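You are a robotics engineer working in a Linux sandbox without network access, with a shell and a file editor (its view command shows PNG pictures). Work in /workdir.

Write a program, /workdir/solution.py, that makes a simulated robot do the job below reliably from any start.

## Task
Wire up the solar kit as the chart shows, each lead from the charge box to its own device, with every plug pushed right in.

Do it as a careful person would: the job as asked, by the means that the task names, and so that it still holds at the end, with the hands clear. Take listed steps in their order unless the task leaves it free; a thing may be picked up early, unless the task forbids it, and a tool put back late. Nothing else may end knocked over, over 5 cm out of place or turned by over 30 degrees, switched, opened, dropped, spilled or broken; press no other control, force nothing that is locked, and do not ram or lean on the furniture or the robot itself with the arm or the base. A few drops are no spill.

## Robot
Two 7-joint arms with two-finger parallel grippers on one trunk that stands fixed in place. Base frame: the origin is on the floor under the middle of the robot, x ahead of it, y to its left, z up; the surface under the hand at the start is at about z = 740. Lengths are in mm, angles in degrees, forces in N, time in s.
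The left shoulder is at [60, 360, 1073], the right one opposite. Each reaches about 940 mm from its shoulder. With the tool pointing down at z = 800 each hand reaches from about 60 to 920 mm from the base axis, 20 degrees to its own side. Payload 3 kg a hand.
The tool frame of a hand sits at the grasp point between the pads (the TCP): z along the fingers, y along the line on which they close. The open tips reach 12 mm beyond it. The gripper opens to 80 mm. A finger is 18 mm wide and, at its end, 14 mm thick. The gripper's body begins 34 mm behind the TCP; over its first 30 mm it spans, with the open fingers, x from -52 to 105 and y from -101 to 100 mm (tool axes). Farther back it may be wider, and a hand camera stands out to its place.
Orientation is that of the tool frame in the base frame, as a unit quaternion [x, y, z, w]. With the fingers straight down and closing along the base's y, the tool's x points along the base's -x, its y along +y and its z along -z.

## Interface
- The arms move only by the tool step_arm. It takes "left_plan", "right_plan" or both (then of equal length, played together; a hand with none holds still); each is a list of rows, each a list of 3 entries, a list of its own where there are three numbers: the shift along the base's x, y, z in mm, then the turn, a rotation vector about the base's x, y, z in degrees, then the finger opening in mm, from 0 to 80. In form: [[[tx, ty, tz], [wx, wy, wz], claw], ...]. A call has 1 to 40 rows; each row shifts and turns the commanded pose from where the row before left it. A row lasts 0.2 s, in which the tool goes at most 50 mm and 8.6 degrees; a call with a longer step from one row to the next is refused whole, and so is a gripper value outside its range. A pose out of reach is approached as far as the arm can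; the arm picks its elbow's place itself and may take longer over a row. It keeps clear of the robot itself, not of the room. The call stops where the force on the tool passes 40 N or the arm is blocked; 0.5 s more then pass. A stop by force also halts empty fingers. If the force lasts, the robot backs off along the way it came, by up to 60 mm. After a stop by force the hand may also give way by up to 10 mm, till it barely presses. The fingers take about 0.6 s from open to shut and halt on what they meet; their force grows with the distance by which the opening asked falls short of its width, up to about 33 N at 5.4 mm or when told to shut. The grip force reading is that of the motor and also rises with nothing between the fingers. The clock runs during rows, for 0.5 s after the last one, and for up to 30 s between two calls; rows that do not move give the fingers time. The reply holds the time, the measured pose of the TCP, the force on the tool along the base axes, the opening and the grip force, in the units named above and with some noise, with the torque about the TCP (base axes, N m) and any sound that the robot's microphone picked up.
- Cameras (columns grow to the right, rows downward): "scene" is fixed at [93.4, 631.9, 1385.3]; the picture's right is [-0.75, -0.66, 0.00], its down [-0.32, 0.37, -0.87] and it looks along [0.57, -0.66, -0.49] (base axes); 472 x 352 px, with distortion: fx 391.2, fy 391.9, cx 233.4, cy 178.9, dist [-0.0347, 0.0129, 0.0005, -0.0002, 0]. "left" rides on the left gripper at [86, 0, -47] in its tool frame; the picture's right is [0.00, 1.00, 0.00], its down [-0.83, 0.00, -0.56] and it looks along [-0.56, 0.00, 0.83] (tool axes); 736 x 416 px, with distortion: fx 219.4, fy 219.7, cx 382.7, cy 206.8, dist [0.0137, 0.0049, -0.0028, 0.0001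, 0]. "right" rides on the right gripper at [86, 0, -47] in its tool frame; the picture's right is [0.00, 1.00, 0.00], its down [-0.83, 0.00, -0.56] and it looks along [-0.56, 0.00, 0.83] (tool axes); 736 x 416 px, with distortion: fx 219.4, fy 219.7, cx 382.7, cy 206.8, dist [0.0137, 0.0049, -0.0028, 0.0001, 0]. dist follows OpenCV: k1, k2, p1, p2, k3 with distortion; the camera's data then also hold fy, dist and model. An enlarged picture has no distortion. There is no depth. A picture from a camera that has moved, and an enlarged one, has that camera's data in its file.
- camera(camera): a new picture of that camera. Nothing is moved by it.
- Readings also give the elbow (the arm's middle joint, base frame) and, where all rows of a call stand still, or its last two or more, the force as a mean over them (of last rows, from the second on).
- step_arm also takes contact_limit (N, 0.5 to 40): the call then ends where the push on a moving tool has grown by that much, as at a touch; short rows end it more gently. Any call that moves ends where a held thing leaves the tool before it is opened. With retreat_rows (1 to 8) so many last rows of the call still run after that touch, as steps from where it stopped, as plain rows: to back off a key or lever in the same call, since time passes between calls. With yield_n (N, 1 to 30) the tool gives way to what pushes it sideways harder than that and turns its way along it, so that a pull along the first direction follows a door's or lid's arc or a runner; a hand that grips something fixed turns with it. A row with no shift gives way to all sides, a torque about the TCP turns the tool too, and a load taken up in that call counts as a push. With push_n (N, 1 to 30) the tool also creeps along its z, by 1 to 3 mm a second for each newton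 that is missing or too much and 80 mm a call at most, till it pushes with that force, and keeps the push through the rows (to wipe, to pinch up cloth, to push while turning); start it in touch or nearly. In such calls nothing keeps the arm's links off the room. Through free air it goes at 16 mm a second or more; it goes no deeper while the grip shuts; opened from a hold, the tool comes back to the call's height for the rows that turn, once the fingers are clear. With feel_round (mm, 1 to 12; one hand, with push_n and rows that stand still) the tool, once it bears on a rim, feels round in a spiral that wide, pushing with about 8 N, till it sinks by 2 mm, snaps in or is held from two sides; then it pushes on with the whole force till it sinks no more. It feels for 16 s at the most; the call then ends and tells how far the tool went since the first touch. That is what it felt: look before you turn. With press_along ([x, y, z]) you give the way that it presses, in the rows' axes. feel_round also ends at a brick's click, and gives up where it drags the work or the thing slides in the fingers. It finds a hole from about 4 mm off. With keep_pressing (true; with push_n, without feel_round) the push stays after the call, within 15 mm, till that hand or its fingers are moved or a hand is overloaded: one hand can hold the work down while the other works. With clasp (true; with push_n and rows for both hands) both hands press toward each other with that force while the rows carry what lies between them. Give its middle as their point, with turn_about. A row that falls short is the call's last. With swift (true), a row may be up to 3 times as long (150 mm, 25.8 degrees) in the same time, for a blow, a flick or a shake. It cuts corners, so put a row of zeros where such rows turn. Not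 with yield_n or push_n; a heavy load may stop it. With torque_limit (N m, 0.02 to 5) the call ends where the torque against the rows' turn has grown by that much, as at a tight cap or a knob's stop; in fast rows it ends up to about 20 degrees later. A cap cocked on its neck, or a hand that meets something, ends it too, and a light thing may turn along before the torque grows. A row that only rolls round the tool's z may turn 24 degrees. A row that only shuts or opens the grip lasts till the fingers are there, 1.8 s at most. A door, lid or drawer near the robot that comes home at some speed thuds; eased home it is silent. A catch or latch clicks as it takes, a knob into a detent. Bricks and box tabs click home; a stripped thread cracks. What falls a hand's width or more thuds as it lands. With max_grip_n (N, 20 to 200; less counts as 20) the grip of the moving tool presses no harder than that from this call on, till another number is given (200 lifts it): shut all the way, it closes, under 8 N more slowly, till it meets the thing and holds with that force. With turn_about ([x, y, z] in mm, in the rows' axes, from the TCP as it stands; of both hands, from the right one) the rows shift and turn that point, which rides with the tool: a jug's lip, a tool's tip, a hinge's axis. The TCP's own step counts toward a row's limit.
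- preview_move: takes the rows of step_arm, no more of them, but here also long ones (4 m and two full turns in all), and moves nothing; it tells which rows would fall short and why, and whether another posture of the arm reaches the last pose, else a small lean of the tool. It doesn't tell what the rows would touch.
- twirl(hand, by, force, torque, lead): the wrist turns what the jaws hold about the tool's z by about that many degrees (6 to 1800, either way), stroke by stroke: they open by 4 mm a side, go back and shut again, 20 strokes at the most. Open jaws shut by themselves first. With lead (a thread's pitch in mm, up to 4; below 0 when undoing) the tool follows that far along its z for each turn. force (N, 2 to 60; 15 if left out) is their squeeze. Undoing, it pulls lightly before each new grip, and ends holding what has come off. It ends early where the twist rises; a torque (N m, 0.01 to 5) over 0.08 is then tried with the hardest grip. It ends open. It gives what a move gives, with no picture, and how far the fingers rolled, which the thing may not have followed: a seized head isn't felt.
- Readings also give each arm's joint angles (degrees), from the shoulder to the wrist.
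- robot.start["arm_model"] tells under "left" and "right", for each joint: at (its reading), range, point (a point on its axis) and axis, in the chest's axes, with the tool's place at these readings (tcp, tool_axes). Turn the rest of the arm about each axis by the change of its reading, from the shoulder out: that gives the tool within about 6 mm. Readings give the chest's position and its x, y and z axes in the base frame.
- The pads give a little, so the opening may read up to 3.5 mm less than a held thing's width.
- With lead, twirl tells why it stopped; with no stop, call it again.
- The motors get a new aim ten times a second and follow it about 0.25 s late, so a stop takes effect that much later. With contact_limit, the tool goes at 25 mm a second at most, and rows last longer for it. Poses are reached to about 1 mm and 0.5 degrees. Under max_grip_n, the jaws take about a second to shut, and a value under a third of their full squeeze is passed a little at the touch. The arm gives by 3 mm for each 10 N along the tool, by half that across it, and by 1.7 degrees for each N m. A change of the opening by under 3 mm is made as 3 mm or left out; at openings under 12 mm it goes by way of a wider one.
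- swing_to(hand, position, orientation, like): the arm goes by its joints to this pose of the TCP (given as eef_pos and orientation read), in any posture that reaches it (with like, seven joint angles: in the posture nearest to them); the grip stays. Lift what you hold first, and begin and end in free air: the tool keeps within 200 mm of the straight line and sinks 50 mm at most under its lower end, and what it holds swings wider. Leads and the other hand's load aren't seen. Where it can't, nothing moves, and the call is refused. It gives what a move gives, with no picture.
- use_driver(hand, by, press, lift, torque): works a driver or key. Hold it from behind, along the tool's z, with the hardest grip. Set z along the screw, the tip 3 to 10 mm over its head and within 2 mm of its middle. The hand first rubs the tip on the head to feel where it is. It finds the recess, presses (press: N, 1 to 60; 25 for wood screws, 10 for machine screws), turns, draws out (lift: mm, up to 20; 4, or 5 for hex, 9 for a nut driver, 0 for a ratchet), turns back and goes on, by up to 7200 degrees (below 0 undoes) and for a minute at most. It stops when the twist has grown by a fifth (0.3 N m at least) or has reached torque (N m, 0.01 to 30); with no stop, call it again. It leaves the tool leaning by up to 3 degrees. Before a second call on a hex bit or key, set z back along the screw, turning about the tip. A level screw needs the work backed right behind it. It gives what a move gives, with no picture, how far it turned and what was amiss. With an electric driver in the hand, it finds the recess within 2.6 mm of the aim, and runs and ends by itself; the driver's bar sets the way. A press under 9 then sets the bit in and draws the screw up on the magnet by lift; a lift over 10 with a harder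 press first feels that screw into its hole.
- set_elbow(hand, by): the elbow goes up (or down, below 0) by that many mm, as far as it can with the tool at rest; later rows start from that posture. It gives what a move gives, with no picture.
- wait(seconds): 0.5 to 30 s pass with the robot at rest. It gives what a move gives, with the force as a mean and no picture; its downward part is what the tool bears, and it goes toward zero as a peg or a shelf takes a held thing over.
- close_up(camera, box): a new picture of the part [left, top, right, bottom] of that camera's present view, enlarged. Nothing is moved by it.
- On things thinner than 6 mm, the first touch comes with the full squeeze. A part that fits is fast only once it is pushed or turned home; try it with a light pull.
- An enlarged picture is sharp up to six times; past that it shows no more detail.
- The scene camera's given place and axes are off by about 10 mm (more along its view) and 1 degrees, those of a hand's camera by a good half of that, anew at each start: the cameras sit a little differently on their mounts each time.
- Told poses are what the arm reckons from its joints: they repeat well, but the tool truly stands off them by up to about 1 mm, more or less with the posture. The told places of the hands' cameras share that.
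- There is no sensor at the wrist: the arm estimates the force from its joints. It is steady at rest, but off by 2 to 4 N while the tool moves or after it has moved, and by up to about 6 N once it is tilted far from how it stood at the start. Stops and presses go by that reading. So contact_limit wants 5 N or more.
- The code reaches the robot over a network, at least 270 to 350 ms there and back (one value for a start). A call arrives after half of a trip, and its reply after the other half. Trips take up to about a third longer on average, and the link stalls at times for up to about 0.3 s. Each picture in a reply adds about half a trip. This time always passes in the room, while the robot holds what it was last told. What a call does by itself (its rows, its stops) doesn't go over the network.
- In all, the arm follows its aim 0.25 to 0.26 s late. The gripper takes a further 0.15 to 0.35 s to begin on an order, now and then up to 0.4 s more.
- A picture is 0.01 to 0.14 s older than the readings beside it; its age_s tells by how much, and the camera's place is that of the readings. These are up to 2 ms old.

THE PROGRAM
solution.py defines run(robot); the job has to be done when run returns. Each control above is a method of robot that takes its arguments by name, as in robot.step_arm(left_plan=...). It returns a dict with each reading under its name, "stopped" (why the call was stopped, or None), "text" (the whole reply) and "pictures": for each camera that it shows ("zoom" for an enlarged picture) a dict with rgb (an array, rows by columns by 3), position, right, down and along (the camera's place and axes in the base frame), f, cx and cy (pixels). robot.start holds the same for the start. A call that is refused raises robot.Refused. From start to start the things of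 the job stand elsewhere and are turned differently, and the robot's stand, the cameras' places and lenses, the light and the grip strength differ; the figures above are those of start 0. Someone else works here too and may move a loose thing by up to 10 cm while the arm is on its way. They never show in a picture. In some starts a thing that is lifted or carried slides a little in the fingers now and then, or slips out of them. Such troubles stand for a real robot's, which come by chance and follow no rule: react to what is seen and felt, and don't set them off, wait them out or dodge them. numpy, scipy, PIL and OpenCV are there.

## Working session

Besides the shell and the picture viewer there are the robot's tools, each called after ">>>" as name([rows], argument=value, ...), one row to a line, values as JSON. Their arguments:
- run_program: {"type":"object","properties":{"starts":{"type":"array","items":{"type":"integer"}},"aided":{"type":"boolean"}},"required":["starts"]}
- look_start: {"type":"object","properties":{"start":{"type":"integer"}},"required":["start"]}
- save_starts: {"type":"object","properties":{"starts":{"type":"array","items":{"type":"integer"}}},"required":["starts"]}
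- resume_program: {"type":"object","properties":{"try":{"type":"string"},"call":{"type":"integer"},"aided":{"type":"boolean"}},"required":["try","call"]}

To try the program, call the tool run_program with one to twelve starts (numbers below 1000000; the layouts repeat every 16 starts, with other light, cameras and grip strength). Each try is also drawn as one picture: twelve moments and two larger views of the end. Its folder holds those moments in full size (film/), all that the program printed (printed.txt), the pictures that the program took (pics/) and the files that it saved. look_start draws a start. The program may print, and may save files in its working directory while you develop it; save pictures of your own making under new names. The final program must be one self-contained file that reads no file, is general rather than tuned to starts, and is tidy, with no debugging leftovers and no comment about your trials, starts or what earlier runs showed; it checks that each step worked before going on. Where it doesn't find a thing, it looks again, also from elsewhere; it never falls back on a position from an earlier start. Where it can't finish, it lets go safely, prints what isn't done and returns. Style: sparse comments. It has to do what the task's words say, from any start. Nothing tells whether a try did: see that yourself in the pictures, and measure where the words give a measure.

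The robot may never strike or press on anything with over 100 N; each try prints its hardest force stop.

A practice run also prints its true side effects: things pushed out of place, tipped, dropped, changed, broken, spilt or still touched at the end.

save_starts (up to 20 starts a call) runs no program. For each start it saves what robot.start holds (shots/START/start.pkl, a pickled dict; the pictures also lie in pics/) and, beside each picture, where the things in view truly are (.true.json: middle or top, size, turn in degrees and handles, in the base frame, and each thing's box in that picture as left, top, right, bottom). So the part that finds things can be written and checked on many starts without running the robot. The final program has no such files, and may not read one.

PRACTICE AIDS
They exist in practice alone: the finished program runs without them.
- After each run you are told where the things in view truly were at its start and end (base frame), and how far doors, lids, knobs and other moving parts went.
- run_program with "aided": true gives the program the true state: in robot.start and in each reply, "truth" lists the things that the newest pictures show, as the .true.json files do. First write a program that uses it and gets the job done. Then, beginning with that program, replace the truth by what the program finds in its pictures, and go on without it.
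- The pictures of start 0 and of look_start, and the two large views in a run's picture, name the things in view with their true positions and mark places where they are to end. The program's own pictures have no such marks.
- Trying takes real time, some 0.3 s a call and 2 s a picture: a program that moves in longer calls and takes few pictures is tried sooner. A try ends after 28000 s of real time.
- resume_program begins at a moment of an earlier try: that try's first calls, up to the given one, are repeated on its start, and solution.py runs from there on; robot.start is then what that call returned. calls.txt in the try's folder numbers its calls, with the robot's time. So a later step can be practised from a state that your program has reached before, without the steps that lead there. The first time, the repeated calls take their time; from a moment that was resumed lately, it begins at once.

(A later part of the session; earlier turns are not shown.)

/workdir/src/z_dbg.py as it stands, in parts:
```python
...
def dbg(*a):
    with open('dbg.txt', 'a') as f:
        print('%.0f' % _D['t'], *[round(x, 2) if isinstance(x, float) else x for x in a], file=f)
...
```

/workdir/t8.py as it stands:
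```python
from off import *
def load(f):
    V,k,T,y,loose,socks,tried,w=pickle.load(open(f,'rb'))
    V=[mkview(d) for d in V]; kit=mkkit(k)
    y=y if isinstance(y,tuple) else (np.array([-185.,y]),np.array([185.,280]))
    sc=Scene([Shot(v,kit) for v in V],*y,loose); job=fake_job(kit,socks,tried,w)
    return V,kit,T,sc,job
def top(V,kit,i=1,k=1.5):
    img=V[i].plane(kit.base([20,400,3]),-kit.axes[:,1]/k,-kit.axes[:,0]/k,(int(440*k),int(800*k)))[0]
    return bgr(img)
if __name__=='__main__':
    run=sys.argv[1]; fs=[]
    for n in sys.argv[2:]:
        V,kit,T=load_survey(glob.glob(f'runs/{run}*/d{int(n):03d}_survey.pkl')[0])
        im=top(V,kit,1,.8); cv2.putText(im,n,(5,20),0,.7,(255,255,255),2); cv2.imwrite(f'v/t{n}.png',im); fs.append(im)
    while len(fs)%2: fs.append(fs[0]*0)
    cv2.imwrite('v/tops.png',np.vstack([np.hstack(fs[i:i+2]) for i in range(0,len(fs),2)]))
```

>>> run_program(starts=[0,3,4,5,6,7,8,9,11,13,14,15], aided=true)

```text
start 0: the program ran to its end; ended at 1323 s after 594 calls; force stops 0; side effects: none; picture: runs/015_start0/film.png
truly, at the start (base frame, mm): yellow lead middle [502.0, -186.0, 743.0]; yellow plug middle [529.0, -32.0, 747.0], turned -17.0 degrees; yellow plug middle [561.0, -42.0, 747.0], turned -19.0 degrees; red lead middle [657.0, 281.0, 743.0]; red plug middle [695.0, 131.0, 747.0], turned -164.0 degrees; red plug middle [727.0, 141.0, 747.0], turned -160.0 degrees; white lead middle [715.0, -141.0, 742.0]; white plug middle [695.0, 4.0, 747.0], turned 20.0 degrees; white plug middle [727.0, 16.0, 747.0], turned 20.0 degrees; green lead middle [492.0, 214.0, 743.0]; green plug middle [488.0, 58.0, 747.0], turned -175.0 degrees; green plug middle [522.0, 61.0, 747.0], turned -175.0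 degrees; black lead middle [686.0, 349.0, 744.0]; black plug middle [614.0, 210.0, 746.0], turned 159.0 degrees; black plug middle [645.0, 200.0, 746.0], turned 162.0 degrees; blue lead middle [507.0, -79.0, 742.0]
truly, at the end (base frame, mm): yellow lead middle [322.0, 428.0, 743.0]; yellow plug middle [338.0, 706.0, 749.0], turned -2.0 degrees; yellow plug middle [339.0, 149.0, 747.0], turned -175.0 degrees; red lead middle [613.0, 273.0, 758.0]; red plug middle [754.0, 170.0, 793.0], turned -90.0 degrees; red plug middle [755.0, 375.0, 792.0], turned -90.0 degrees; white lead middle [615.0, 206.0, 760.0]; white plug middle [754.0, 270.0, 792.0], turned -90.0 degrees; white plug middle [754.0, 89.0, 792.0], turned -88.0 degrees; green lead middle [323.0, -285.0, 743.0]; green plug middle [338.0, -565.0, 749.0], turned -179.0 degrees; green plug middle [345.0, -4.0, 747.0], turned -6.0 degrees; black lead middle [499.0, -82.0, 743.0]; black plug middle [381.0, 169.0, 747.0], turned 29.0 degrees; black plug middle [538.0, -357.0, 747.0], turned 178.0 degrees; blue lead middle [445.0, -264.0, 743.0]
empty [('yellow', 'charge box'), ('yellow', 'panel'), ('green', 'charge box'), ('green', 'lantern'), ('blue', 'charge box'), ('blue', 'fan'), ('black', 'charge box'), ('black', 'radio')] 28

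start 3: the program ran to its end; ended at 1343 s after 622 calls; force stops 3, the hardest at 40 N; side effects: none; picture: runs/015_start3/film.png
truly, at the start (base frame, mm): yellow lead middle [385.0, -255.0, 743.0]; yellow plug middle [447.0, -112.0, 747.0], turned -30.0 degrees; yellow plug middle [476.0, -129.0, 747.0], turned -30.0 degrees; red lead middle [653.0, 233.0, 742.0]; red plug middle [649.0, 82.0, 747.0], turned 173.0 degrees; red plug middle [682.0, 78.0, 747.0], turned 173.0 degrees; white lead middle [681.0, -181.0, 742.0]; white plug middle [648.0, -33.0, 747.0], turned 13.0 degrees; white plug middle [681.0, -25.0, 747.0], turned 13.0 degrees; green lead middle [505.0, 109.0, 743.0]; green plug middle [465.0, -42.0, 747.0], turned 172.0 degrees; green plug middle [499.0, -47.0, 747.0], turned 172.0 degrees; black lead middle [573.0, 270.0, 742.0]; black plug middle [541.0, 117.0, 746.0], turned 175.0 degrees; black plug middle [575.0, 114.0, 746.0], turned 175.0 degrees; blue lead middle [616.0, -279.0, 742.0]
truly, at the end (base frame, mm): yellow lead middle [585.0, 204.0, 761.0]; yellow plug middle [704.0, 380.0, 792.0], turned -90.0 degrees; yellow plug middle [705.0, 30.0, 792.0], turned -89.0 degrees; red lead middle [564.0, 163.0, 757.0]; red plug middle [704.0, 70.0, 793.0], turned -90.0 degrees; red plug middle [704.0, 275.0, 791.0], turned -90.0 degrees; white lead middle [563.0, 99.0, 757.0]; white plug middle [705.0, 170.0, 792.0], turned -90.0 degrees; white plug middle [705.0, -10.0, 792.0], turned -90.0 degrees; green lead middle [270.0, -385.0, 743.0]; green plug middle [291.0, -664.0, 749.0], turned -175.0 degrees; green plug middle [295.0, -104.0, 747.0], turned -7.0 degrees; black lead middle [450.0, -280.0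, 743.0]; black plug middle [485.0, -559.0, 748.0], turned -174.0 degrees; black plug middle [454.0, 1.0, 746.0], turned 0.0 degrees; blue lead middle [354.0, -366.0, 743.0]
empty [('green', 'charge box'), ('green', 'lantern'), ('blue', 'charge box'), ('blue', 'fan'), ('black', 'charge box'), ('black', 'radio')] 28

start 4: the program ran to its end; ended at 1330 s after 605 calls; force stops 0; side effects: none; picture: runs/015_start4/film.png
truly, at the start (base frame, mm): yellow lead middle [481.0, -238.0, 743.0]; yellow plug middle [524.0, -88.0, 747.0], turned -22.0 degrees; yellow plug middle [555.0, -101.0, 747.0], turned -22.0 degrees; red lead middle [717.0, 186.0, 743.0]; red plug middle [681.0, 35.0, 747.0], turned 173.0 degrees; red plug middle [715.0, 31.0, 747.0], turned 173.0 degrees; white lead middle [668.0, -262.0, 743.0]; white plug middle [678.0, -112.0, 747.0], turned 2.0 degrees; white plug middle [712.0, -110.0, 747.0], turned -13.0 degrees; green lead middle [487.0, 230.0, 743.0]; green plug middle [490.0, 74.0, 747.0], turned -173.0 degrees; green plug middle [523.0, 78.0, 747.0], turned -173.0 degrees; black lead middle [592.0, 183.0, 742.0]; black plug middle [602.0, 28.0, 746.0], turned -170.0 degrees; black plug middle [636.0, 34.0, 746.0], turned -170.0 degrees; blue lead middle [622.0, -227.0, 743.0]
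truly, at the end (base frame, mm): yellow lead middle [322.0, 377.0, 743.0]; yellow plug middle [342.0, 655.0, 749.0], turned -4.0 degrees; yellow plug middle [340.0, 97.0, 747.0], turned -176.0 degrees; red lead middle [614.0, 216.0, 757.0]; red plug middle [755.0, 120.0, 792.0], turned -90.0 degrees; red plug middle [755.0, 325.0, 792.0], turned -90.0 degrees; white lead middle [612.0, 127.0, 776.0]; white plug middle [755.0, 40.0, 792.0], turned -179.0 degrees; white plug middle [755.0, 220.0, 792.0], turned -90.0 degrees; green lead middle [323.0, -337.0, 743.0]; green plug middle [341.0, -617.0, 749.0], turned -178.0 degrees; green plug middle [343.0, -56.0, 747.0], turned -5.0 degrees; black lead middle [427.0, -220.0, 743.0]; black plug middle [444.0, -496.0, 748.0], turned -171.0 degrees; black plug middle [494.0, 49.0, 746.0], turned -26.0 degrees; blue lead middle [654.0, -221.0, 758.0]
empty [('yellow', 'charge box'), ('yellow', 'panel'), ('green', 'charge box'), ('green', 'lantern'), ('black', 'charge box'), ('black', 'radio')] 28

start 5: the program ran to its end; ended at 1341 s after 592 calls; force stops 0; side effects: none; picture: runs/015_start5/film.png
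truly, at the start (base frame, mm): yellow lead middle [545.0, -424.0, 743.0]; yellow plug middle [548.0, -268.0, 747.0], turned -7.0 degrees; yellow plug middle [582.0, -272.0, 747.0], turned -7.0 degrees; red lead middle [720.0, 98.0, 742.0]; red plug middle [691.0, -44.0, 747.0], turned 153.0 degrees; red plug middle [722.0, -59.0, 747.0], turned 153.0 degrees; white lead middle [648.0, -348.0, 743.0]; white plug middle [682.0, -197.0, 747.0], turned -19.0 degrees; white plug middle [714.0, -208.0, 747.0], turned -19.0 degrees; green lead middle [541.0, 150.0, 743.0]; green plug middle [513.0, -3.0, 747.0], turned 176.0 degrees; green plug middle [547.0, -6.0, 747.0], turned 176.0 degrees; black lead middle [611.0, 114.0, 742.0]; black plug middle [608.0, -42.0, 746.0], turned -175.0 degrees; black plug middle [642.0, -39.0, 746.0], turned -175.0 degrees; blue lead middle [505.0, -244.0, 742.0]
truly, at the end (base frame, mm): yellow lead middle [394.0, 271.0, 743.0]; yellow plug middle [329.0, 5.0, 748.0], turned 157.0 degrees; yellow plug middle [394.0, 547.0, 747.0], turned 9.0 degrees; red lead middle [613.0, 111.0, 759.0]; red plug middle [754.0, 20.0, 793.0], turned -89.0 degrees; red plug middle [754.0, 225.0, 791.0], turned -90.0 degrees; white lead middle [613.0, 37.0, 778.0]; white plug middle [753.0, -60.0, 791.0], turned 91.0 degrees; white plug middle [755.0, 120.0, 792.0], turned -90.0 degrees; green lead middle [322.0, -434.0, 743.0]; green plug middle [338.0, -714.0, 749.0], turned -178.0 degrees; green plug middle [345.0, -152.0, 747.0], turned -6.0 degrees; black lead middle [475.0, -425.0, 743.0]; black plug middle [536.0, -693.0, 748.0], turned -168.0 degrees; black plug middle [495.0, -152.0, 746.0], turned -17.0 degrees; blue lead middle [407.0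, -412.0, 743.0]
empty [('yellow', 'charge box'), ('yellow', 'panel'), ('green', 'charge box'), ('green', 'lantern'), ('blue', 'charge box'), ('blue', 'fan'), ('black', 'charge box'), ('black', 'radio')] 28

start 6: the program ran to its end; ended at 1306 s after 596 calls; force stops 3, the hardest at 40 N; side effects: none; picture: runs/015_start6/film.png
truly, at the start (base frame, mm): yellow lead middle [505.0, -307.0, 743.0]; yellow plug middle [541.0, -156.0, 747.0], turned -20.0 degrees; yellow plug middle [573.0, -168.0, 747.0], turned -20.0 degrees; red lead middle [654.0, 269.0, 743.0]; red plug middle [679.0, 117.0, 747.0], turned -167.0 degrees; red plug middle [713.0, 123.0, 747.0], turned -167.0 degrees; white lead middle [699.0, -264.0, 743.0]; white plug middle [661.0, -113.0, 747.0], turned 8.0 degrees; white plug middle [695.0, -109.0, 747.0], turned 8.0 degrees; green lead middle [517.0, 275.0, 743.0]; green plug middle [524.0, 120.0, 747.0], turned -171.0 degrees; green plug middle [557.0, 125.0, 747.0], turned -171.0 degrees; black lead middle [600.0, 280.0, 743.0]; black plug middle [603.0, 124.0, 746.0], turned -175.0 degrees; black plug middle [636.0, 131.0, 746.0], turned -173.0 degrees; blue lead middle [635.0, -156.0, 742.0]
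truly, at the end (base frame, mm): yellow lead middle [327.0, 376.0, 743.0]; yellow plug middle [340.0, 655.0, 749.0], turned -1.0 degrees; yellow plug middle [339.0, 96.0, 747.0], turned -178.0 degrees; red lead middle [612.0, 226.0, 760.0]; red plug middle [754.0, 120.0, 793.0], turned -90.0 degrees; red plug middle [755.0, 325.0, 792.0], turned -90.0 degrees; white lead middle [611.0, 140.0, 757.0]; white plug middle [754.0, 220.0, 792.0], turned -90.0 degrees; white plug middle [754.0, 40.0, 791.0], turned -90.0 degrees; green lead middle [326.0, -332.0, 743.0]; green plug middle [338.0, -613.0, 749.0], turned -178.0 degrees; green plug middle [341.0, -49.0, 747.0], turned -3.0 degrees; black lead middle [468.0, -166.0, 743.0]; black plug middle [528.0, -441.0, 747.0], turned -163.0 degrees; black plug middle [439.0, 114.0, 746.0], turned 13.0 degrees; blue lead middle [393.0, -316.0, 743.0]
empty [('yellow', 'charge box'), ('yellow', 'panel'), ('green', 'charge box'), ('green', 'lantern'), ('blue', 'charge box'), ('blue', 'fan'), ('black', 'charge box'), ('black', 'radio')] 28

start 7: the program ran to its end; ended at 1448 s after 618 calls; force stops 1, the hardest at 40 N; side effects: none; picture: runs/015_start7/film.png
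truly, at the start (base frame, mm): yellow lead middle [567.0, -163.0, 743.0]; yellow plug middle [528.0, -12.0, 747.0], turned 8.0 degrees; yellow plug middle [562.0, -7.0, 747.0], turned 8.0 degrees; red lead middle [718.0, 324.0, 743.0]; red plug middle [700.0, 169.0, 747.0], turned 180.0 degrees; red plug middle [734.0, 169.0, 747.0], turned 180.0 degrees; white lead middle [680.0, -125.0, 742.0]; white plug middle [683.0, 33.0, 747.0], turned -23.0 degrees; white plug middle [714.0, 19.0, 747.0], turned -23.0 degrees; green lead middle [484.0, 382.0, 743.0]; green plug middle [548.0, 240.0, 747.0], turned -149.0 degrees; green plug middle [577.0, 258.0, 747.0], turned -149.0 degrees; black lead middle [600.0, 269.0, 742.0]; black plug middle [587.0, 117.0, 746.0], turned -144.0 degrees; black plug middle [614.0, 137.0, 746.0], turned -144.0 degrees; blue lead middle [641.0, -198.0, 742.0]
truly, at the end (base frame, mm): yellow lead middle [327.0, 424.0, 743.0]; yellow plug middle [339.0, 702.0, 749.0], turned -1.0 degrees; yellow plug middle [340.0, 146.0, 747.0], turned 179.0 degrees; red lead middle [615.0, 257.0, 756.0]; red plug middle [755.0, 170.0, 792.0], turned -90.0 degrees; red plug middle [754.0, 375.0, 791.0], turned -90.0 degrees; white lead middle [611.0, 191.0, 775.0]; white plug middle [755.0, 90.0, 792.0], turned 94.0 degrees; white plug middle [754.0, 270.0, 791.0], turned -91.0 degrees; green lead middle [609.0, -38.0, 766.0]; green plug middle [754.0, 50.0, 791.0], turned -7.0 degrees; green plug middle [754.0, -125.0, 791.0], turned -90.0 degrees; black lead middle [381.0, -195.0, 743.0]; black plug middle [439.0, 74.0, 747.0], turned 4.0 degrees; black plug middle [324.0, -463.0, 746.0], turned -164.0 degrees; blue lead middle [639.0, -173.0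, 762.0]
empty [('yellow', 'charge box'), ('yellow', 'panel'), ('black', 'charge box'), ('black', 'radio')] 28

start 8: the program ran to its end; ended at 1465 s after 621 calls; force stops 0; side effects: none; picture: runs/015_start8/film.png
truly, at the start (base frame, mm): yellow lead middle [571.0, -315.0, 743.0]; yellow plug middle [495.0, -180.0, 747.0], turned 23.0 degrees; yellow plug middle [526.0, -166.0, 747.0], turned 23.0 degrees; red lead middle [623.0, 208.0, 744.0]; red plug middle [640.0, 52.0, 748.0], turned -171.0 degrees; red plug middle [668.0, 61.0, 747.0], turned -168.0 degrees; white lead middle [673.0, -329.0, 743.0]; white plug middle [630.0, -182.0, 747.0], turned 14.0 degrees; white plug middle [663.0, -173.0, 747.0], turned 14.0 degrees; green lead middle [542.0, 68.0, 744.0]; green plug middle [435.0, -46.0, 747.0], turned 143.0 degrees; green plug middle [463.0, -66.0, 747.0], turned 143.0 degrees; black lead middle [640.0, 135.0, 743.0]; black plug middle [625.0, -20.0, 746.0], turned -180.0 degrees; black plug middle [659.0, -19.0, 746.0], turned -179.0 degrees; blue lead middle [638.0, -240.0, 742.0]
truly, at the end (base frame, mm): yellow lead middle [597.0, 209.0, 759.0]; yellow plug middle [705.0, 30.0, 792.0], turned -90.0 degrees; yellow plug middle [705.0, 380.0, 792.0], turned -90.0 degrees; red lead middle [562.0, 176.0, 759.0]; red plug middle [705.0, 70.0, 792.0], turned -90.0 degrees; red plug middle [705.0, 275.0, 792.0], turned -90.0 degrees; white lead middle [563.0, 94.0, 758.0]; white plug middle [705.0, 170.0, 792.0], turned -90.0 degrees; white plug middle [704.0, -10.0, 793.0], turned -90.0 degrees; green lead middle [560.0, -148.0, 759.0]; green plug middle [704.0, -225.0, 792.0], turned -90.0 degrees;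 green plug middle [705.0, -50.0, 792.0], turned -90.0 degrees; black lead middle [563.0, -230.0, 758.0]; black plug middle [704.0, -335.0, 792.0], turned -91.0 degrees; black plug middle [704.0, -130.0, 791.0], turned -90.0 degrees; blue lead middle [590.0, -273.0, 758.0]
empty [] 23

start 9: the program ran to its end; ended at 1504 s after 683 calls; force stops 0; side effects: none; picture: runs/015_start9/film.png
truly, at the start (base frame, mm): yellow lead middle [415.0, -226.0, 743.0]; yellow plug middle [455.0, -75.0, 747.0], turned -21.0 degrees; yellow plug middle [487.0, -88.0, 747.0], turned -21.0 degrees; red lead middle [652.0, 234.0, 743.0]; red plug middle [633.0, 80.0, 747.0], turned 179.0 degrees; red plug middle [667.0, 79.0, 747.0], turned 179.0 degrees; white lead middle [681.0, -271.0, 743.0]; white plug middle [647.0, -120.0, 747.0], turned 7.0 degrees; white plug middle [680.0, -116.0, 747.0], turned 7.0 degrees; green lead middle [450.0, 197.0, 743.0]; green plug middle [449.0, 40.0, 747.0], turned -174.0 degrees; green plug middle [483.0, 47.0, 747.0], turned -173.0 degrees; black lead middle [516.0, 210.0, 743.0]; black plug middle [560.0, 60.0, 746.0], turned -157.0 degrees; black plug middle [591.0, 73.0, 746.0], turned -156.0 degrees; blue lead middle [531.0, -160.0, 742.0]
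truly, at the end (base frame, mm): yellow lead middle [601.0, 250.0, 758.0]; yellow plug middle [705.0, 80.0, 792.0], turned -90.0 degrees; yellow plug middle [705.0, 430.0, 792.0], turned -90.0 degrees; red lead middle [450.0, 288.0, 753.0]; red plug middle [277.0, 110.0, 749.0], turned 164.0 degrees; red plug middle [705.0, 325.0, 792.0], turned -90.0 degrees; white lead middle [565.0, 133.0, 755.0]; white plug middle [705.0, 220.0, 792.0], turned -90.0 degrees; white plug middle [705.0, 40.0, 792.0], turned -90.0 degrees; green lead middle [366.0, -335.0, 745.0]; green plug middle [344.0, -57.0, 747.0], turned -26.0 degrees; green plug middle [389.0, -615.0, 749.0], turned -175.0 degrees; black lead middle [472.0, -323.0, 748.0]; black plug middle [489.0, -605.0, 749.0], turned 0.0 degrees; black plug middle [445.0, -42.0, 746.0], turned -178.0 degrees; blue lead middle [265.0, -317.0, 743.0]
empty [('red', 'charge box'), ('green', 'charge box'), ('green', 'lantern'), ('blue', 'charge box'), ('blue', 'fan'), ('black', 'charge box'), ('black', 'radio')] 28

start 11: the program ran to its end; ended at 1728 s after 732 calls; force stops 0; side effects: none; picture: runs/015_start11/film.png
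truly, at the start (base frame, mm): yellow lead middle [544.0, -189.0, 743.0]; yellow plug middle [525.0, -34.0, 747.0], turned 0.0 degrees; yellow plug middle [559.0, -34.0, 747.0], turned 0.0 degrees; red lead middle [707.0, 237.0, 743.0]; red plug middle [683.0, 83.0, 747.0], turned 177.0 degrees; red plug middle [717.0, 81.0, 747.0], turned 177.0 degrees; white lead middle [720.0, -246.0, 743.0]; white plug middle [698.0, -92.0, 747.0], turned 1.0 degrees; white plug middle [733.0, -90.0, 747.0], turned 2.0 degrees; green lead middle [602.0, 292.0, 744.0]; green plug middle [524.0, 156.0, 747.0], turned 161.0 degrees; green plug middle [556.0, 144.0, 747.0], turned 164.0 degrees; black lead middle [593.0, 299.0, 743.0]; black plug middle [617.0, 146.0, 746.0], turned -168.0 degrees; black plug middle [651.0, 155.0, 746.0], turned -168.0 degrees; blue lead middle [652.0, -93.0, 742.0]
truly, at the end (base frame, mm): yellow lead middle [330.0, 377.0, 743.0]; yellow plug middle [342.0, 656.0, 749.0], turned -2.0 degrees; yellow plug middle [346.0, 97.0, 747.0], turned -177.0 degrees; red lead middle [614.0, 219.0, 757.0]; red plug middle [755.0, 120.0, 792.0], turned -90.0 degrees; red plug middle [755.0, 325.0, 792.0], turned -90.0 degrees; white lead middle [611.0, 124.0, 758.0]; white plug middle [755.0, 220.0, 792.0], turned -90.0 degrees; white plug middle [755.0, 40.0, 792.0], turned -90.0 degrees; green lead middle [324.0, -334.0, 743.0]; green plug middle [338.0, -614.0, 749.0], turned 180.0 degrees; green plug middle [343.0, -52.0, 747.0], turned -6.0 degrees; black lead middle [613.0, -181.0, 756.0]; black plug middle [754.0, -285.0, 792.0], turned -91.0 degrees; black plug middle [754.0, -80.0, 792.0], turned -90.0 degrees; blue lead middle [585.0, -258.0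, 753.0]
empty [('yellow', 'charge box'), ('yellow', 'panel'), ('green', 'charge box'), ('green', 'lantern'), ('blue', 'charge box')] 28

start 13: the program ran to its end; ended at 1293 s after 582 calls; force stops 0; side effects: none; picture: runs/015_start13/film.png
truly, at the start (base frame, mm): yellow lead middle [512.0, -400.0, 743.0]; yellow plug middle [542.0, -247.0, 747.0], turned -18.0 degrees; yellow plug middle [575.0, -257.0, 747.0], turned -18.0 degrees; red lead middle [654.0, 200.0, 743.0]; red plug middle [685.0, 47.0, 747.0], turned -162.0 degrees; red plug middle [718.0, 58.0, 747.0], turned -162.0 degrees; white lead middle [663.0, -211.0, 743.0]; white plug middle [683.0, -57.0, 747.0], turned -14.0 degrees; white plug middle [716.0, -65.0, 747.0], turned -14.0 degrees; green lead middle [504.0, 128.0, 743.0]; green plug middle [509.0, -28.0, 747.0], turned -172.0 degrees; green plug middle [543.0, -23.0, 747.0], turned -172.0 degrees; black lead middle [598.0, 125.0, 742.0]; black plug middle [579.0, -30.0, 746.0], turned 179.0 degrees; black plug middle [613.0, -30.0, 746.0], turned 179.0 degrees; blue lead middle [601.0, -269.0, 743.0]
truly, at the end (base frame, mm): yellow lead middle [294.0, 252.0, 743.0]; yellow plug middle [322.0, 527.0, 747.0], turned -13.0 degrees; yellow plug middle [329.0, -20.0, 750.0], turned 179.0 degrees; red lead middle [541.0, 137.0, 753.0]; red plug middle [490.0, -86.0, 751.0], turned -166.0 degrees; red plug middle [755.0, 225.0, 792.0], turned -90.0 degrees; white lead middle [618.0, 22.0, 773.0]; white plug middle [755.0, -60.0, 791.0], turned -171.0 degrees; white plug middle [754.0, 120.0, 791.0], turned -90.0 degrees; green lead middle [329.0, -432.0, 743.0]; green plug middle [341.0, -714.0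, 749.0], turned -178.0 degrees; green plug middle [344.0, -149.0, 747.0], turned -3.0 degrees; black lead middle [415.0, -434.0, 743.0]; black plug middle [440.0, -713.0, 748.0], turned -178.0 degrees; black plug middle [425.0, -152.0, 746.0], turned -4.0 degrees; blue lead middle [520.0, -419.0, 743.0]
empty [('red', 'charge box'), ('yellow', 'charge box'), ('yellow', 'panel'), ('green', 'charge box'), ('green', 'lantern'), ('blue', 'charge box'), ('blue', 'fan'), ('black', 'charge box'), ('black', 'radio')] 28

start 14: the program ran to its end; ended at 1548 s after 670 calls; force stops 0; side effects: none; picture: runs/015_start14/film.png
truly, at the start (base frame, mm): yellow lead middle [578.0, -358.0, 743.0]; yellow plug middle [514.0, -215.0, 747.0], turned 17.0 degrees; yellow plug middle [546.0, -206.0, 747.0], turned 17.0 degrees; red lead middle [730.0, 123.0, 744.0]; red plug middle [698.0, -25.0, 747.0], turned 166.0 degrees; red plug middle [731.0, -34.0, 747.0], turned 166.0 degrees; white lead middle [692.0, -341.0, 743.0]; white plug middle [675.0, -186.0, 747.0], turned 0.0 degrees; white plug middle [709.0, -186.0, 747.0], turned 0.0 degrees; green lead middle [521.0, 26.0, 743.0]; green plug middle [532.0, -129.0, 747.0], turned -170.0 degrees; green plug middle [566.0, -123.0, 747.0], turned -170.0 degrees; black lead middle [682.0, 100.0, 742.0]; black plug middle [610.0, -38.0, 746.0], turned 158.0 degrees; black plug middle [641.0, -50.0, 746.0], turned 158.0 degrees; blue lead middle [542.0, -387.0, 743.0]
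truly, at the end (base frame, mm): yellow lead middle [322.0, 224.0, 743.0]; yellow plug middle [338.0, 504.0, 749.0], turned -2.0 degrees; yellow plug middle [333.0, -57.0, 747.0], turned -172.0 degrees; red lead middle [614.0, 62.0, 756.0]; red plug middle [755.0, -30.0, 792.0], turned -90.0 degrees; red plug middle [755.0, 175.0, 792.0], turned -90.0 degrees; white lead middle [612.0, -22.0, 778.0]; white plug middle [755.0, -110.0, 792.0], turned -144.0 degrees; white plug middle [755.0, 70.0, 792.0], turned -90.0 degrees; green lead middle [611.0, -251.0, 758.0]; green plug middle [755.0, -325.0, 792.0], turned -90.0 degrees; green plug middle [755.0, -150.0, 792.0], turned -90.0 degrees; black lead middle [613.0, -329.0, 756.0]; black plug middle [754.0, -435.0, 792.0], turned -91.0 degrees; black plug middle [754.0, -230.0, 792.0], turned -90.0 degrees; blue lead middle [638.0, -372.0, 764.0]
empty [('yellow', 'charge box'), ('yellow', 'panel')] 28

start 15: the program ran to its end; ended at 1393 s after 640 calls; force stops 1, the hardest at 40 N; side effects: none; picture: runs/015_start15/film.png
truly, at the start (base frame, mm): yellow lead middle [600.0, -296.0, 743.0]; yellow plug middle [505.0, -173.0, 747.0], turned 31.0 degrees; yellow plug middle [534.0, -155.0, 747.0], turned 31.0 degrees; red lead middle [705.0, 229.0, 743.0]; red plug middle [704.0, 74.0, 747.0], turned -174.0 degrees; red plug middle [737.0, 77.0, 747.0], turned -174.0 degrees; white lead middle [698.0, -199.0, 742.0]; white plug middle [673.0, -49.0, 747.0], turned 1.0 degrees; white plug middle [707.0, -49.0, 747.0], turned 1.0 degrees; green lead middle [514.0, 208.0, 743.0]; green plug middle [545.0, 56.0, 747.0], turned -162.0 degrees; green plug middle [577.0, 66.0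, 747.0], turned -162.0 degrees; black lead middle [652.0, 4.0, 745.0]; black plug middle [682.0, -120.0, 746.0], turned 158.0 degrees; black plug middle [713.0, -133.0, 746.0], turned 158.0 degrees; blue lead middle [507.0, -184.0, 744.0]
truly, at the end (base frame, mm): yellow lead middle [321.0, 278.0, 743.0]; yellow plug middle [340.0, 555.0, 749.0], turned -1.0 degrees; yellow plug middle [335.0, -2.0, 747.0], turned -177.0 degrees; red lead middle [612.0, 126.0, 760.0]; red plug middle [754.0, 20.0, 793.0], turned -90.0 degrees; red plug middle [755.0, 225.0, 792.0], turned -90.0 degrees; white lead middle [614.0, 38.0, 757.0]; white plug middle [755.0, 120.0, 792.0], turned -90.0 degrees; white plug middle [755.0, -60.0, 792.0], turned -92.0 degrees; green lead middle [472.0, -436.0, 744.0]; green plug middle [353.0, -688.0, 748.0], turned 160.0 degrees; green plug middle [503.0, -204.0, 747.0], turned 46.0 degrees; black lead middle [633.0, -321.0, 757.0]; black plug middle [754.0, -385.0, 792.0], turned -90.0 degrees; black plug middle [754.0, -180.0, 792.0], turned -90.0 degrees; blue lead middle [635.0, -324.0, 764.0]
empty [('yellow', 'charge box'), ('yellow', 'panel'), ('green', 'charge box'), ('green', 'lantern')] 28
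```

```bash
cd /workdir; python3 brief.py '015_start[03468]' | sed 's/ b[-0-9]* / /g' | cut -c1-2200
```

```text
015_start0 #1 O gre r(-284,17|95)b28 c2 #4 O yel l(-248,-129|253)b28 c4 #7 O blu r(-188,-49|60)b28 c5 #10 O bla r(-115,153|69)b28 c7 !!314s the right hand was held up on its way #13 O bla r(-269,-102|97)b28 c2 #16 D whi r(-54,-81|0) c10 #17 O whi l(-128,-67|300)b0 c5 #20 L red l(-86,97|-53)b35 c12 >-145,36,-90 #21 O red l(-131,36|-70)b0 c4 #24 P red l(-224,609|81) c2 bat OK0 #26 P red l(-272,89|-89) c1 cha OK0 #28 P whi l(-330,618|96) c0 lam OK0 #30 P whi l(-357,107|-60) c0 cha no OK4 #32 L bla r(-270,-88|93)b28 c5 >-216,-51,90 #33 L bla r(-214,-76|89)b28 c6 >-157,-41,75 #34 L bla r(-162,-66|74)b28 c8 >-205,-7,105 #35 L bla r(-200,-36|101)b28 c7 >-265,-10,120 #36 L bla r(-254,-37|115)b28 c5 >-217,21,90 #37 L bla r(-214,-5|91)b28 c6 >-277,21,120 #38 L bla r(-265,-8|114)b28 c5 >-229,50,90 #39 L bla r(-228,26|89)b28 c6 >-298,33,105 #40 L bla r(-288,3|104)b28 c5 >-241,55,105 #41 L bla r(-234,35|108)b28 c6 >-304,60,120 #42 L bla r(-290,32|116)b28 c5 >-253,88,105 #43 L bla r(-244,62|108)b28 c6 >-312,82,120 #44 L bla r(-297,54|118)b28 c4 >-361,52,120 #45 L bla r(-346,28|118)b28 c4 >-320,94,120 #46 L bla r(-309,71|117)b28 c4 >-382,86,120 

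015_start3 #1 O yel l(-287,-107|240)b28 c2 #1 O yel l(-287,-107|240)b28 c2 #1 O yel l(-258,-124|240)b28 c3 #1 O yel l(-287,-107|240)b28 c3 #1 O gre r(-251,16|82)b28 c3 #4 O blu r(-159,-132|108)b28 c4 FORCE40@195s #7 O bla r(-174,174|83)b28 c4 #10 O yel l(-240,-92|240)b-8 c6 #10 O yel l(-240,-92|240)b-8 c7 #10 L yel r(-231,-75|60)b-28 c7 >-217,-120,15 #11 O yel l(-217,-121|25)b0 c3 #14 D red l(-56,120|0) c7 #15 O red l(-129,114|-115)b0 c4 #18 D whi l(-55,-18|0) c8 #19 O whi l(-129,-5|295)b0 c4 #22 P whi l(-232,625|87) c5 lam OK0 #24 P whi l(-267,102|-62) c1 cha OK0 #26 P red l(-335,612|77) c0 bat OK0 #28 P red l(-360,91|-98) c0 cha OK0 #30 P yel l(-429,611|88) c0 pan #30 P yel l(-429,611|88) c1 pan #30 L yel l(-429,619|88)b0 c4 >-376,616,75 #31 P yel l(-379,609|75) c0 pan OK0 #33 P yel l(-427,106|-120) c1 cha OK0 #35 L bla r(-307,-129|78)b28 c5 >-244,-95,75 #36 L bla r(-250,-123|76)b28 c6 FORCE40@943s >-301,-78,90 #37 L bla r(-300,-110|91)b28 c5 >-245,-78,75 #38 L bla r(-250,-103|74)b28 c6 >-193,-97,75 #39 L bla r(-199,-120|74)b28 c7 >-241,-64,75 #40 L bla r(-248,-93|74)b28 c6 >-181,-73,60 #41 L bla r(-194,-97|60)b28 c7 FORCE40@1123s >-229,-41,75 #42 L bla r(-220,-5|77)b-28 c7 >-169,-37,60 #43 L bla r(-186,-70|59)b28 c7 >-217,-8,75 #44 L bla r(-224,-36|73)b28 c6 >-157,-26,60 #45 L bla r(-170,-50|57)b28 c8 >-205,11,75 #46 L bla r(-213,-18|71)b28 c7 >-265,19,90 

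015_start4 #1 O gre r(-284,82|98)b28 c2 #4 O yel l(-256,-134|248)b28 c3 #7 O bla r(-172,35|101)b28 c5 #10 O blu r(-132,-120|89)b28 c5 #13 O whi l(-114,-108|44)b0 c4 #16 D red l(-73,31|0) c8 #17 O red l(-131,21|-107)b0 c4 #20 P red l(-221,612|84) c2 bat OK0 #22 P red l(-270,88|-95) c1 cha OK0 #24 P whi l(-343,607|84) c0 lam OK0 #26 P whi l(-362,84|-120) c0 cha OK0 #28 P blu r(-226,-604|-92) c2 fan OK0 #30 L blu r(-317,-114|105)b28 c4 >-280,-62,120 #31 P blu r(-282,-68|104) c4 cha OK0 #33 L bla r(-351,-116|87)b28 c4 >-292,-88,75 #34 L bla r(-298,-117|74)b28 c5 >-231,-87,60 #35 L bla r(-240,-108|57)b28 c6 >-277,-62,75 #36 L bla r(-282,-89|76)b28 c5 >-216,-61,60 #37 L bla r(-228,-86|59)b28 c6 >-265,-35,75 #38 L bla r(-271,-65|75)b28 c5 >-322,-24,90 #39 L bla r(-321,-49|91)b28 c4 >-266,-36,60 #40 L bla r(-246,-2|62)b-28 c7 >-307,3,75 #41 L bla r(-316,-37|73)b28 c4 >-361,16,90 #42 L bla r(-359,-12|91)b28 c4 >-304,4,60 #43 L bla r(-315,-21|63)b28 c5 >-243,-5,60 #44 L bla r(-256,-33|62)b28 c6 >-193,-40,45 #45 L bla r(-209,-60|43)b28 c7 >-241,-13,45 #46 L bla r(-214,15|50)b-28 c7 >-277,30,60 

015_start6 #1 O yel l(-229,-176|251)b0 c3 #4 O gre r(-246,100|99)b0 c3 #7 O blu r(-119,-66|115)b28 c5 #10 O bla r(-170,130|94)b28 c5 #13 O red l(-296,-21|-109)b0 c2 #16 O whi l(-109,-133|278)b0 c5 #19 P whi l(-231,626|86) c3 lam OK0 #21 P whi l(-268,106|-63) c1 cha OK0 #23 P red l(-319,610|82) c0 bat OK0 #25 P red l(-359,88|-88) c0 cha OK0 #27 L bla r(-258,-118|90)b28 c6 >-205,-96,75 #28 L bla r(-210,-115|73)b28 c7 FORCE40@694s >-145,-98,60 #29 L bla r(-158,-123|59)b28 c8 >-193,-74,75 #30 L bla r(-200,-104|73)b28 c7 >-253,-64,90 FORCE40@775s #31 L bla r(-252,-94|89)b28 c6 >-193,-59,75 #32 L bla r(-200,-85|74)b28 c7 >-241,-24,75 #33 L bla r(-246,-51|76)b28 c6 >-181,-22,60 #34 L bla r(-191,-44|59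)b28 c7 >-229,10,90 #35 L bla r(-228,-27|89)b28 c6 >-289,6,90 #36 L bla r(-288,-20|90)b28 c5 >-233,6,75 #37 L bla r(-240,-19|76)b28 c6 >-173,3,60 #38 L bla r(-185,-18|56)b28 c7 >-241,17,60 #39 L bla r(-253,-9|57)b28 c6 >-289,49,90 #40 L bla r(-288,14|88)b28 c5 >-229,42,75 #41 L bla r(-234,21|73)b28 c6 >-280,64,75 #42 L bla r(-285,37|73)b28 c5 >-337,69,105 #43 L bla r(-328,37|104)b28 c4 >-278,67,75 FORCE40@1236s #44 L bla r(-266,110|73)b-28 c7 >-330,94,105 

015_start8 #1 O yel l(-225,-150|293)b0 c3 #1 O yel l(-222,-158|293)b8 c3 #1 O yel l(-214,-176|293)b28 c3 #1 O yel l(-228,-143|293)b-8 c3 #1 O yel l(-194,-137|293)b0 c4 #1 O gre r(-268,6|53)b28 c4 #4 O bla r(-238,-34|69)b0 c2 #7 O red l(-234,8|-99)b0 c2 #10 O yel l(-182,-163|293)b28 c4 #13 O blu r(-108,-86|95)b28 c5 #16 D whi l(-81,-106|0) c7 #17 O whi l(-140,-98|286)b0 c4 #20 P whi l(-231,625|87) c3 lam no OK4 #22 P whi l(-262,105|-87) c1 cha OK0 #24 P blu r(-234,-604|-75) c2 fan OK0 #26 P blu r(-276,-85|91) c2 cha OK0 #28 P yel l(-330,628|90) c0 pan OK0 #30 P yel l(-357,110|-91) c0 cha OK0 #32 P red l(-418,613|83) c1 bat OK0 #34 P red l(-434,92|-102) c1 cha OK0 #36 P bla r(-348,-79|89) c0 cha OK0 @-370,0 @-185,300 @-185,-300 #41 P bla r(-307,-515|-106) c0 rad no no no !!1121s the right hand was held up on its way #43 P bla r(-108,-313|-3) c5 rad no OK4 #45 P gre r(-430,-625|-90) c0 lan !!1228s the right hand was held up on its way #46 L gre r(-428,-632|-93)b0 c4 >-412,-635,-60 #47 P gre r(-415,-628|-61) c0 lan OK0 #49 P gre r(-466,-121|102) c4 cha #49 P gre r(-466,-121|102) c5 cha #49 L gre r(-473,-86|102)b-28 c6 >-412,-62,120 #50 P gre r(-408,-68|118) c2 cha OK0 
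```

```bash
cd /workdir && python3 t13.py 015:0:32:black 015:0:36:black 015:3:35:black 015:6:27:black; grep -A3 "SCENE 32 " runs/015_start0/dbg.txt | cut -c1-250;  grep "SCENE 3[0-3] " runs/015_start4/dbg.txt | cut -c1-250; python3 - <<'E'
import re,glob
for d in sorted(glob.glob('/workdir/runs/015*'),key=lambda d:int(d.split('start')[1])):
    print(d[-7:], ' '.join(l.split()[4] for l in open(d+'/dbg.txt') if 'SCENE' in l and '-185,0' not in l)[:150])
E
```

```text
32 black [-273.3  -42.8    6.1   93.5   -0.     1. ] sc 0.72 base 0.6 solid 14.0 {} wall 168 strain [24.8, 0.0] cord 49
32 black [-270.8  -60.4    6.2   92.6   -1.6    0.3] sc 0.47 base 0.6 solid 14.0 {} wall 167 strain [25.2, 0.0] cord 46
36 black [-271.5    0.3    5.9  113.1   -0.1    0.2] sc 0.65 base 0.6 solid 14.0 {} wall 149 strain [30.0, 0.0] cord 50
36 black [-265.2  -13.1    6.1  115.    -0.5   -0.6] sc 0.45 base 0.6 solid 14.0 {} wall 142 strain [30.0, 0.0] cord 50
35 black [-299.4  -87.     5.9   78.1   -0.     0.1] sc 0.73 base 0.6 solid 14.0 {} wall 202 strain [25.2, 0.0] cord 42
35 black [-301.7 -102.5    6.1   77.9   -0.8    0.3] sc 0.44 base 0.6 solid 14.0 {} wall 205 strain [26.3, 0.0] cord 39
27 black [-260.   -73.     6.    92.    -0.     0.7] sc 0.70 base 0.6 solid 14.0 {} wall 156 strain [30.0, 0.0] cord 50
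27 black [-258.4  -90.1    6.3   89.8   -1.9   -0.1] sc 0.47 base 0.6 solid 14.0 {} wall 157 strain [28.6, 0.0] cord 46
776 SCENE 32 at -273,-53 found 3 of 8 cpu 34 blu(-360 -61 8|95) bla(-273 -43 6|94) bla(-271 -60 6|93)?0.47/0.32
776 MOVE lay aside black right [-269.6  -87.9   13. ] yaw 93 tilt 0 open 19 behind 28 cost 5.3 
782   mv r [-270.5  -88.4  115.3] y93 t-0.1 w 18.8 F [ 0  0 -1] q [ 11  24  26 125 -18  35 -42] 
784   mv r [-270.   -88.4   36.4] y92 t0.1 w 18.8 F [ 1  0 -1] q [ 16  34  20 123 -25  27 -37] 
745 SCENE 30 at -325,-78 found 5 of 7 cpu 33 yel(-430 78 7|-86) gre(-427 -75 7|87) blu(-324 -87 8|105) bla(-348 -74 6|88) bla(-348 -88 7|85)?0.44/0.25
782 SCENE 31 at -266,-86 found 3 of 7 cpu 34 blu(-284 -60 8|104) bla(-348 -74 6|84) bla(-348 -92 6|84)?0.43/0.27
827 SCENE 33 at -348,-92 found 4 of 6 cpu 35 yel(-430 79 7|-85) gre(-427 -75 7|86) bla(-349 -74 6|88) bla(-350 -89 6|87)?0.41/0.31
_start0 -230,540 -275,60 -330,540 -353,80 -273,-53 -216,-79 -185,-66 -198,-33 -251,-34 -216,-6 -215,36 -282,29 -228,66 -300,44 -245,72 -308,66 -256,100 -316,9
_start3 -230,540 -275,60 -333,540 -360,61 -385,540 -377,540 -385,59 -300,-86 -251,-121 -301,-105 -251,-105 -200,-124 -248,-90 -194,-97 -236,-68 -229,-45 -185,
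_start4 -230,540 -275,60 -342,540 -361,62 -230,-540 -325,-78 -266,-86 -348,-92 -299,-114 -244,-111 -284,-88 -230,-84 -272,-61 -322,-51 -279,-60 -263,-37 -360,
_start5 -230,540 -203,540 -275,60 -271,54 -295,30 -299,-1 -326,2 -281,-5 -297,-2 -316,-17 -332,-2 -310,-22 -290,-6 -341,540 -360,61 -385,540 -385,540 -385,540
_start6 -230,540 -275,60 -318,540 -360,61 -260,-86 -212,-121 -185,-121 -200,-100 -252,-91 -200,-85 -248,-51 -194,-46 -228,-18 -289,-21 -289,23 -186,-20 -185,1
_start7 -230,540 -275,60 -230,-540 -275,-60 -354,540 -370,0 -366,66 -321,10 -265,1 -301,-26 -334,-540 -361,-57 -385,-73 -383,-84 -385,-72 -384,-71 -385,-60 -3
_start8 -230,540 -275,60 -230,-540 -279,-60 -331,540 -355,78 -385,540 -385,61 -348,-71 -370,0 -185,300 -185,-300 -185,-313 -385,-540 -385,-540 -385,-540 -385,
_start9 -185,60 -385,417 -384,469 -370,0 -230,540 -275,60 -337,540 -360,62 -292,66 -247,33 -193,14 -217,8 -193,23 -217,7 -251,58 -289,66 -323,101 -302,81 -330
start11 -230,540 -275,60 -346,79 -370,0 -185,300 -204,420 -274,-86 -231,-131 -185,-139 -212,-118 -185,-118 -353,-68 -355,-67 -370,0 -185,300 -185,-300 -318,-5
start13 -230,540 -275,60 -252,52 -328,540 -349,58 -376,74 -344,54 -311,32 -339,35 -307,15 -334,18 -302,-1 -330,2 -297,-5 -329,-9 -296,-13 -309,27 -289,2 -317,
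start14 -230,540 -275,60 -343,540 -359,62 -268,-72 -215,-112 -265,-101 -212,-96 -185,-97 -185,-66 -252,-45 -306,-39 -257,-38 -349,-79 -295,-111 -370,0 -185,30
start15 -230,540 -275,60 -295,-95 -246,-129 -283,-117 -217,-124 -190,-95 -288,-71 -232,-82 -185,-79 -224,-57 -185,-72 -353,28 -370,0 -385,-75 -370,0 -185,300 
```

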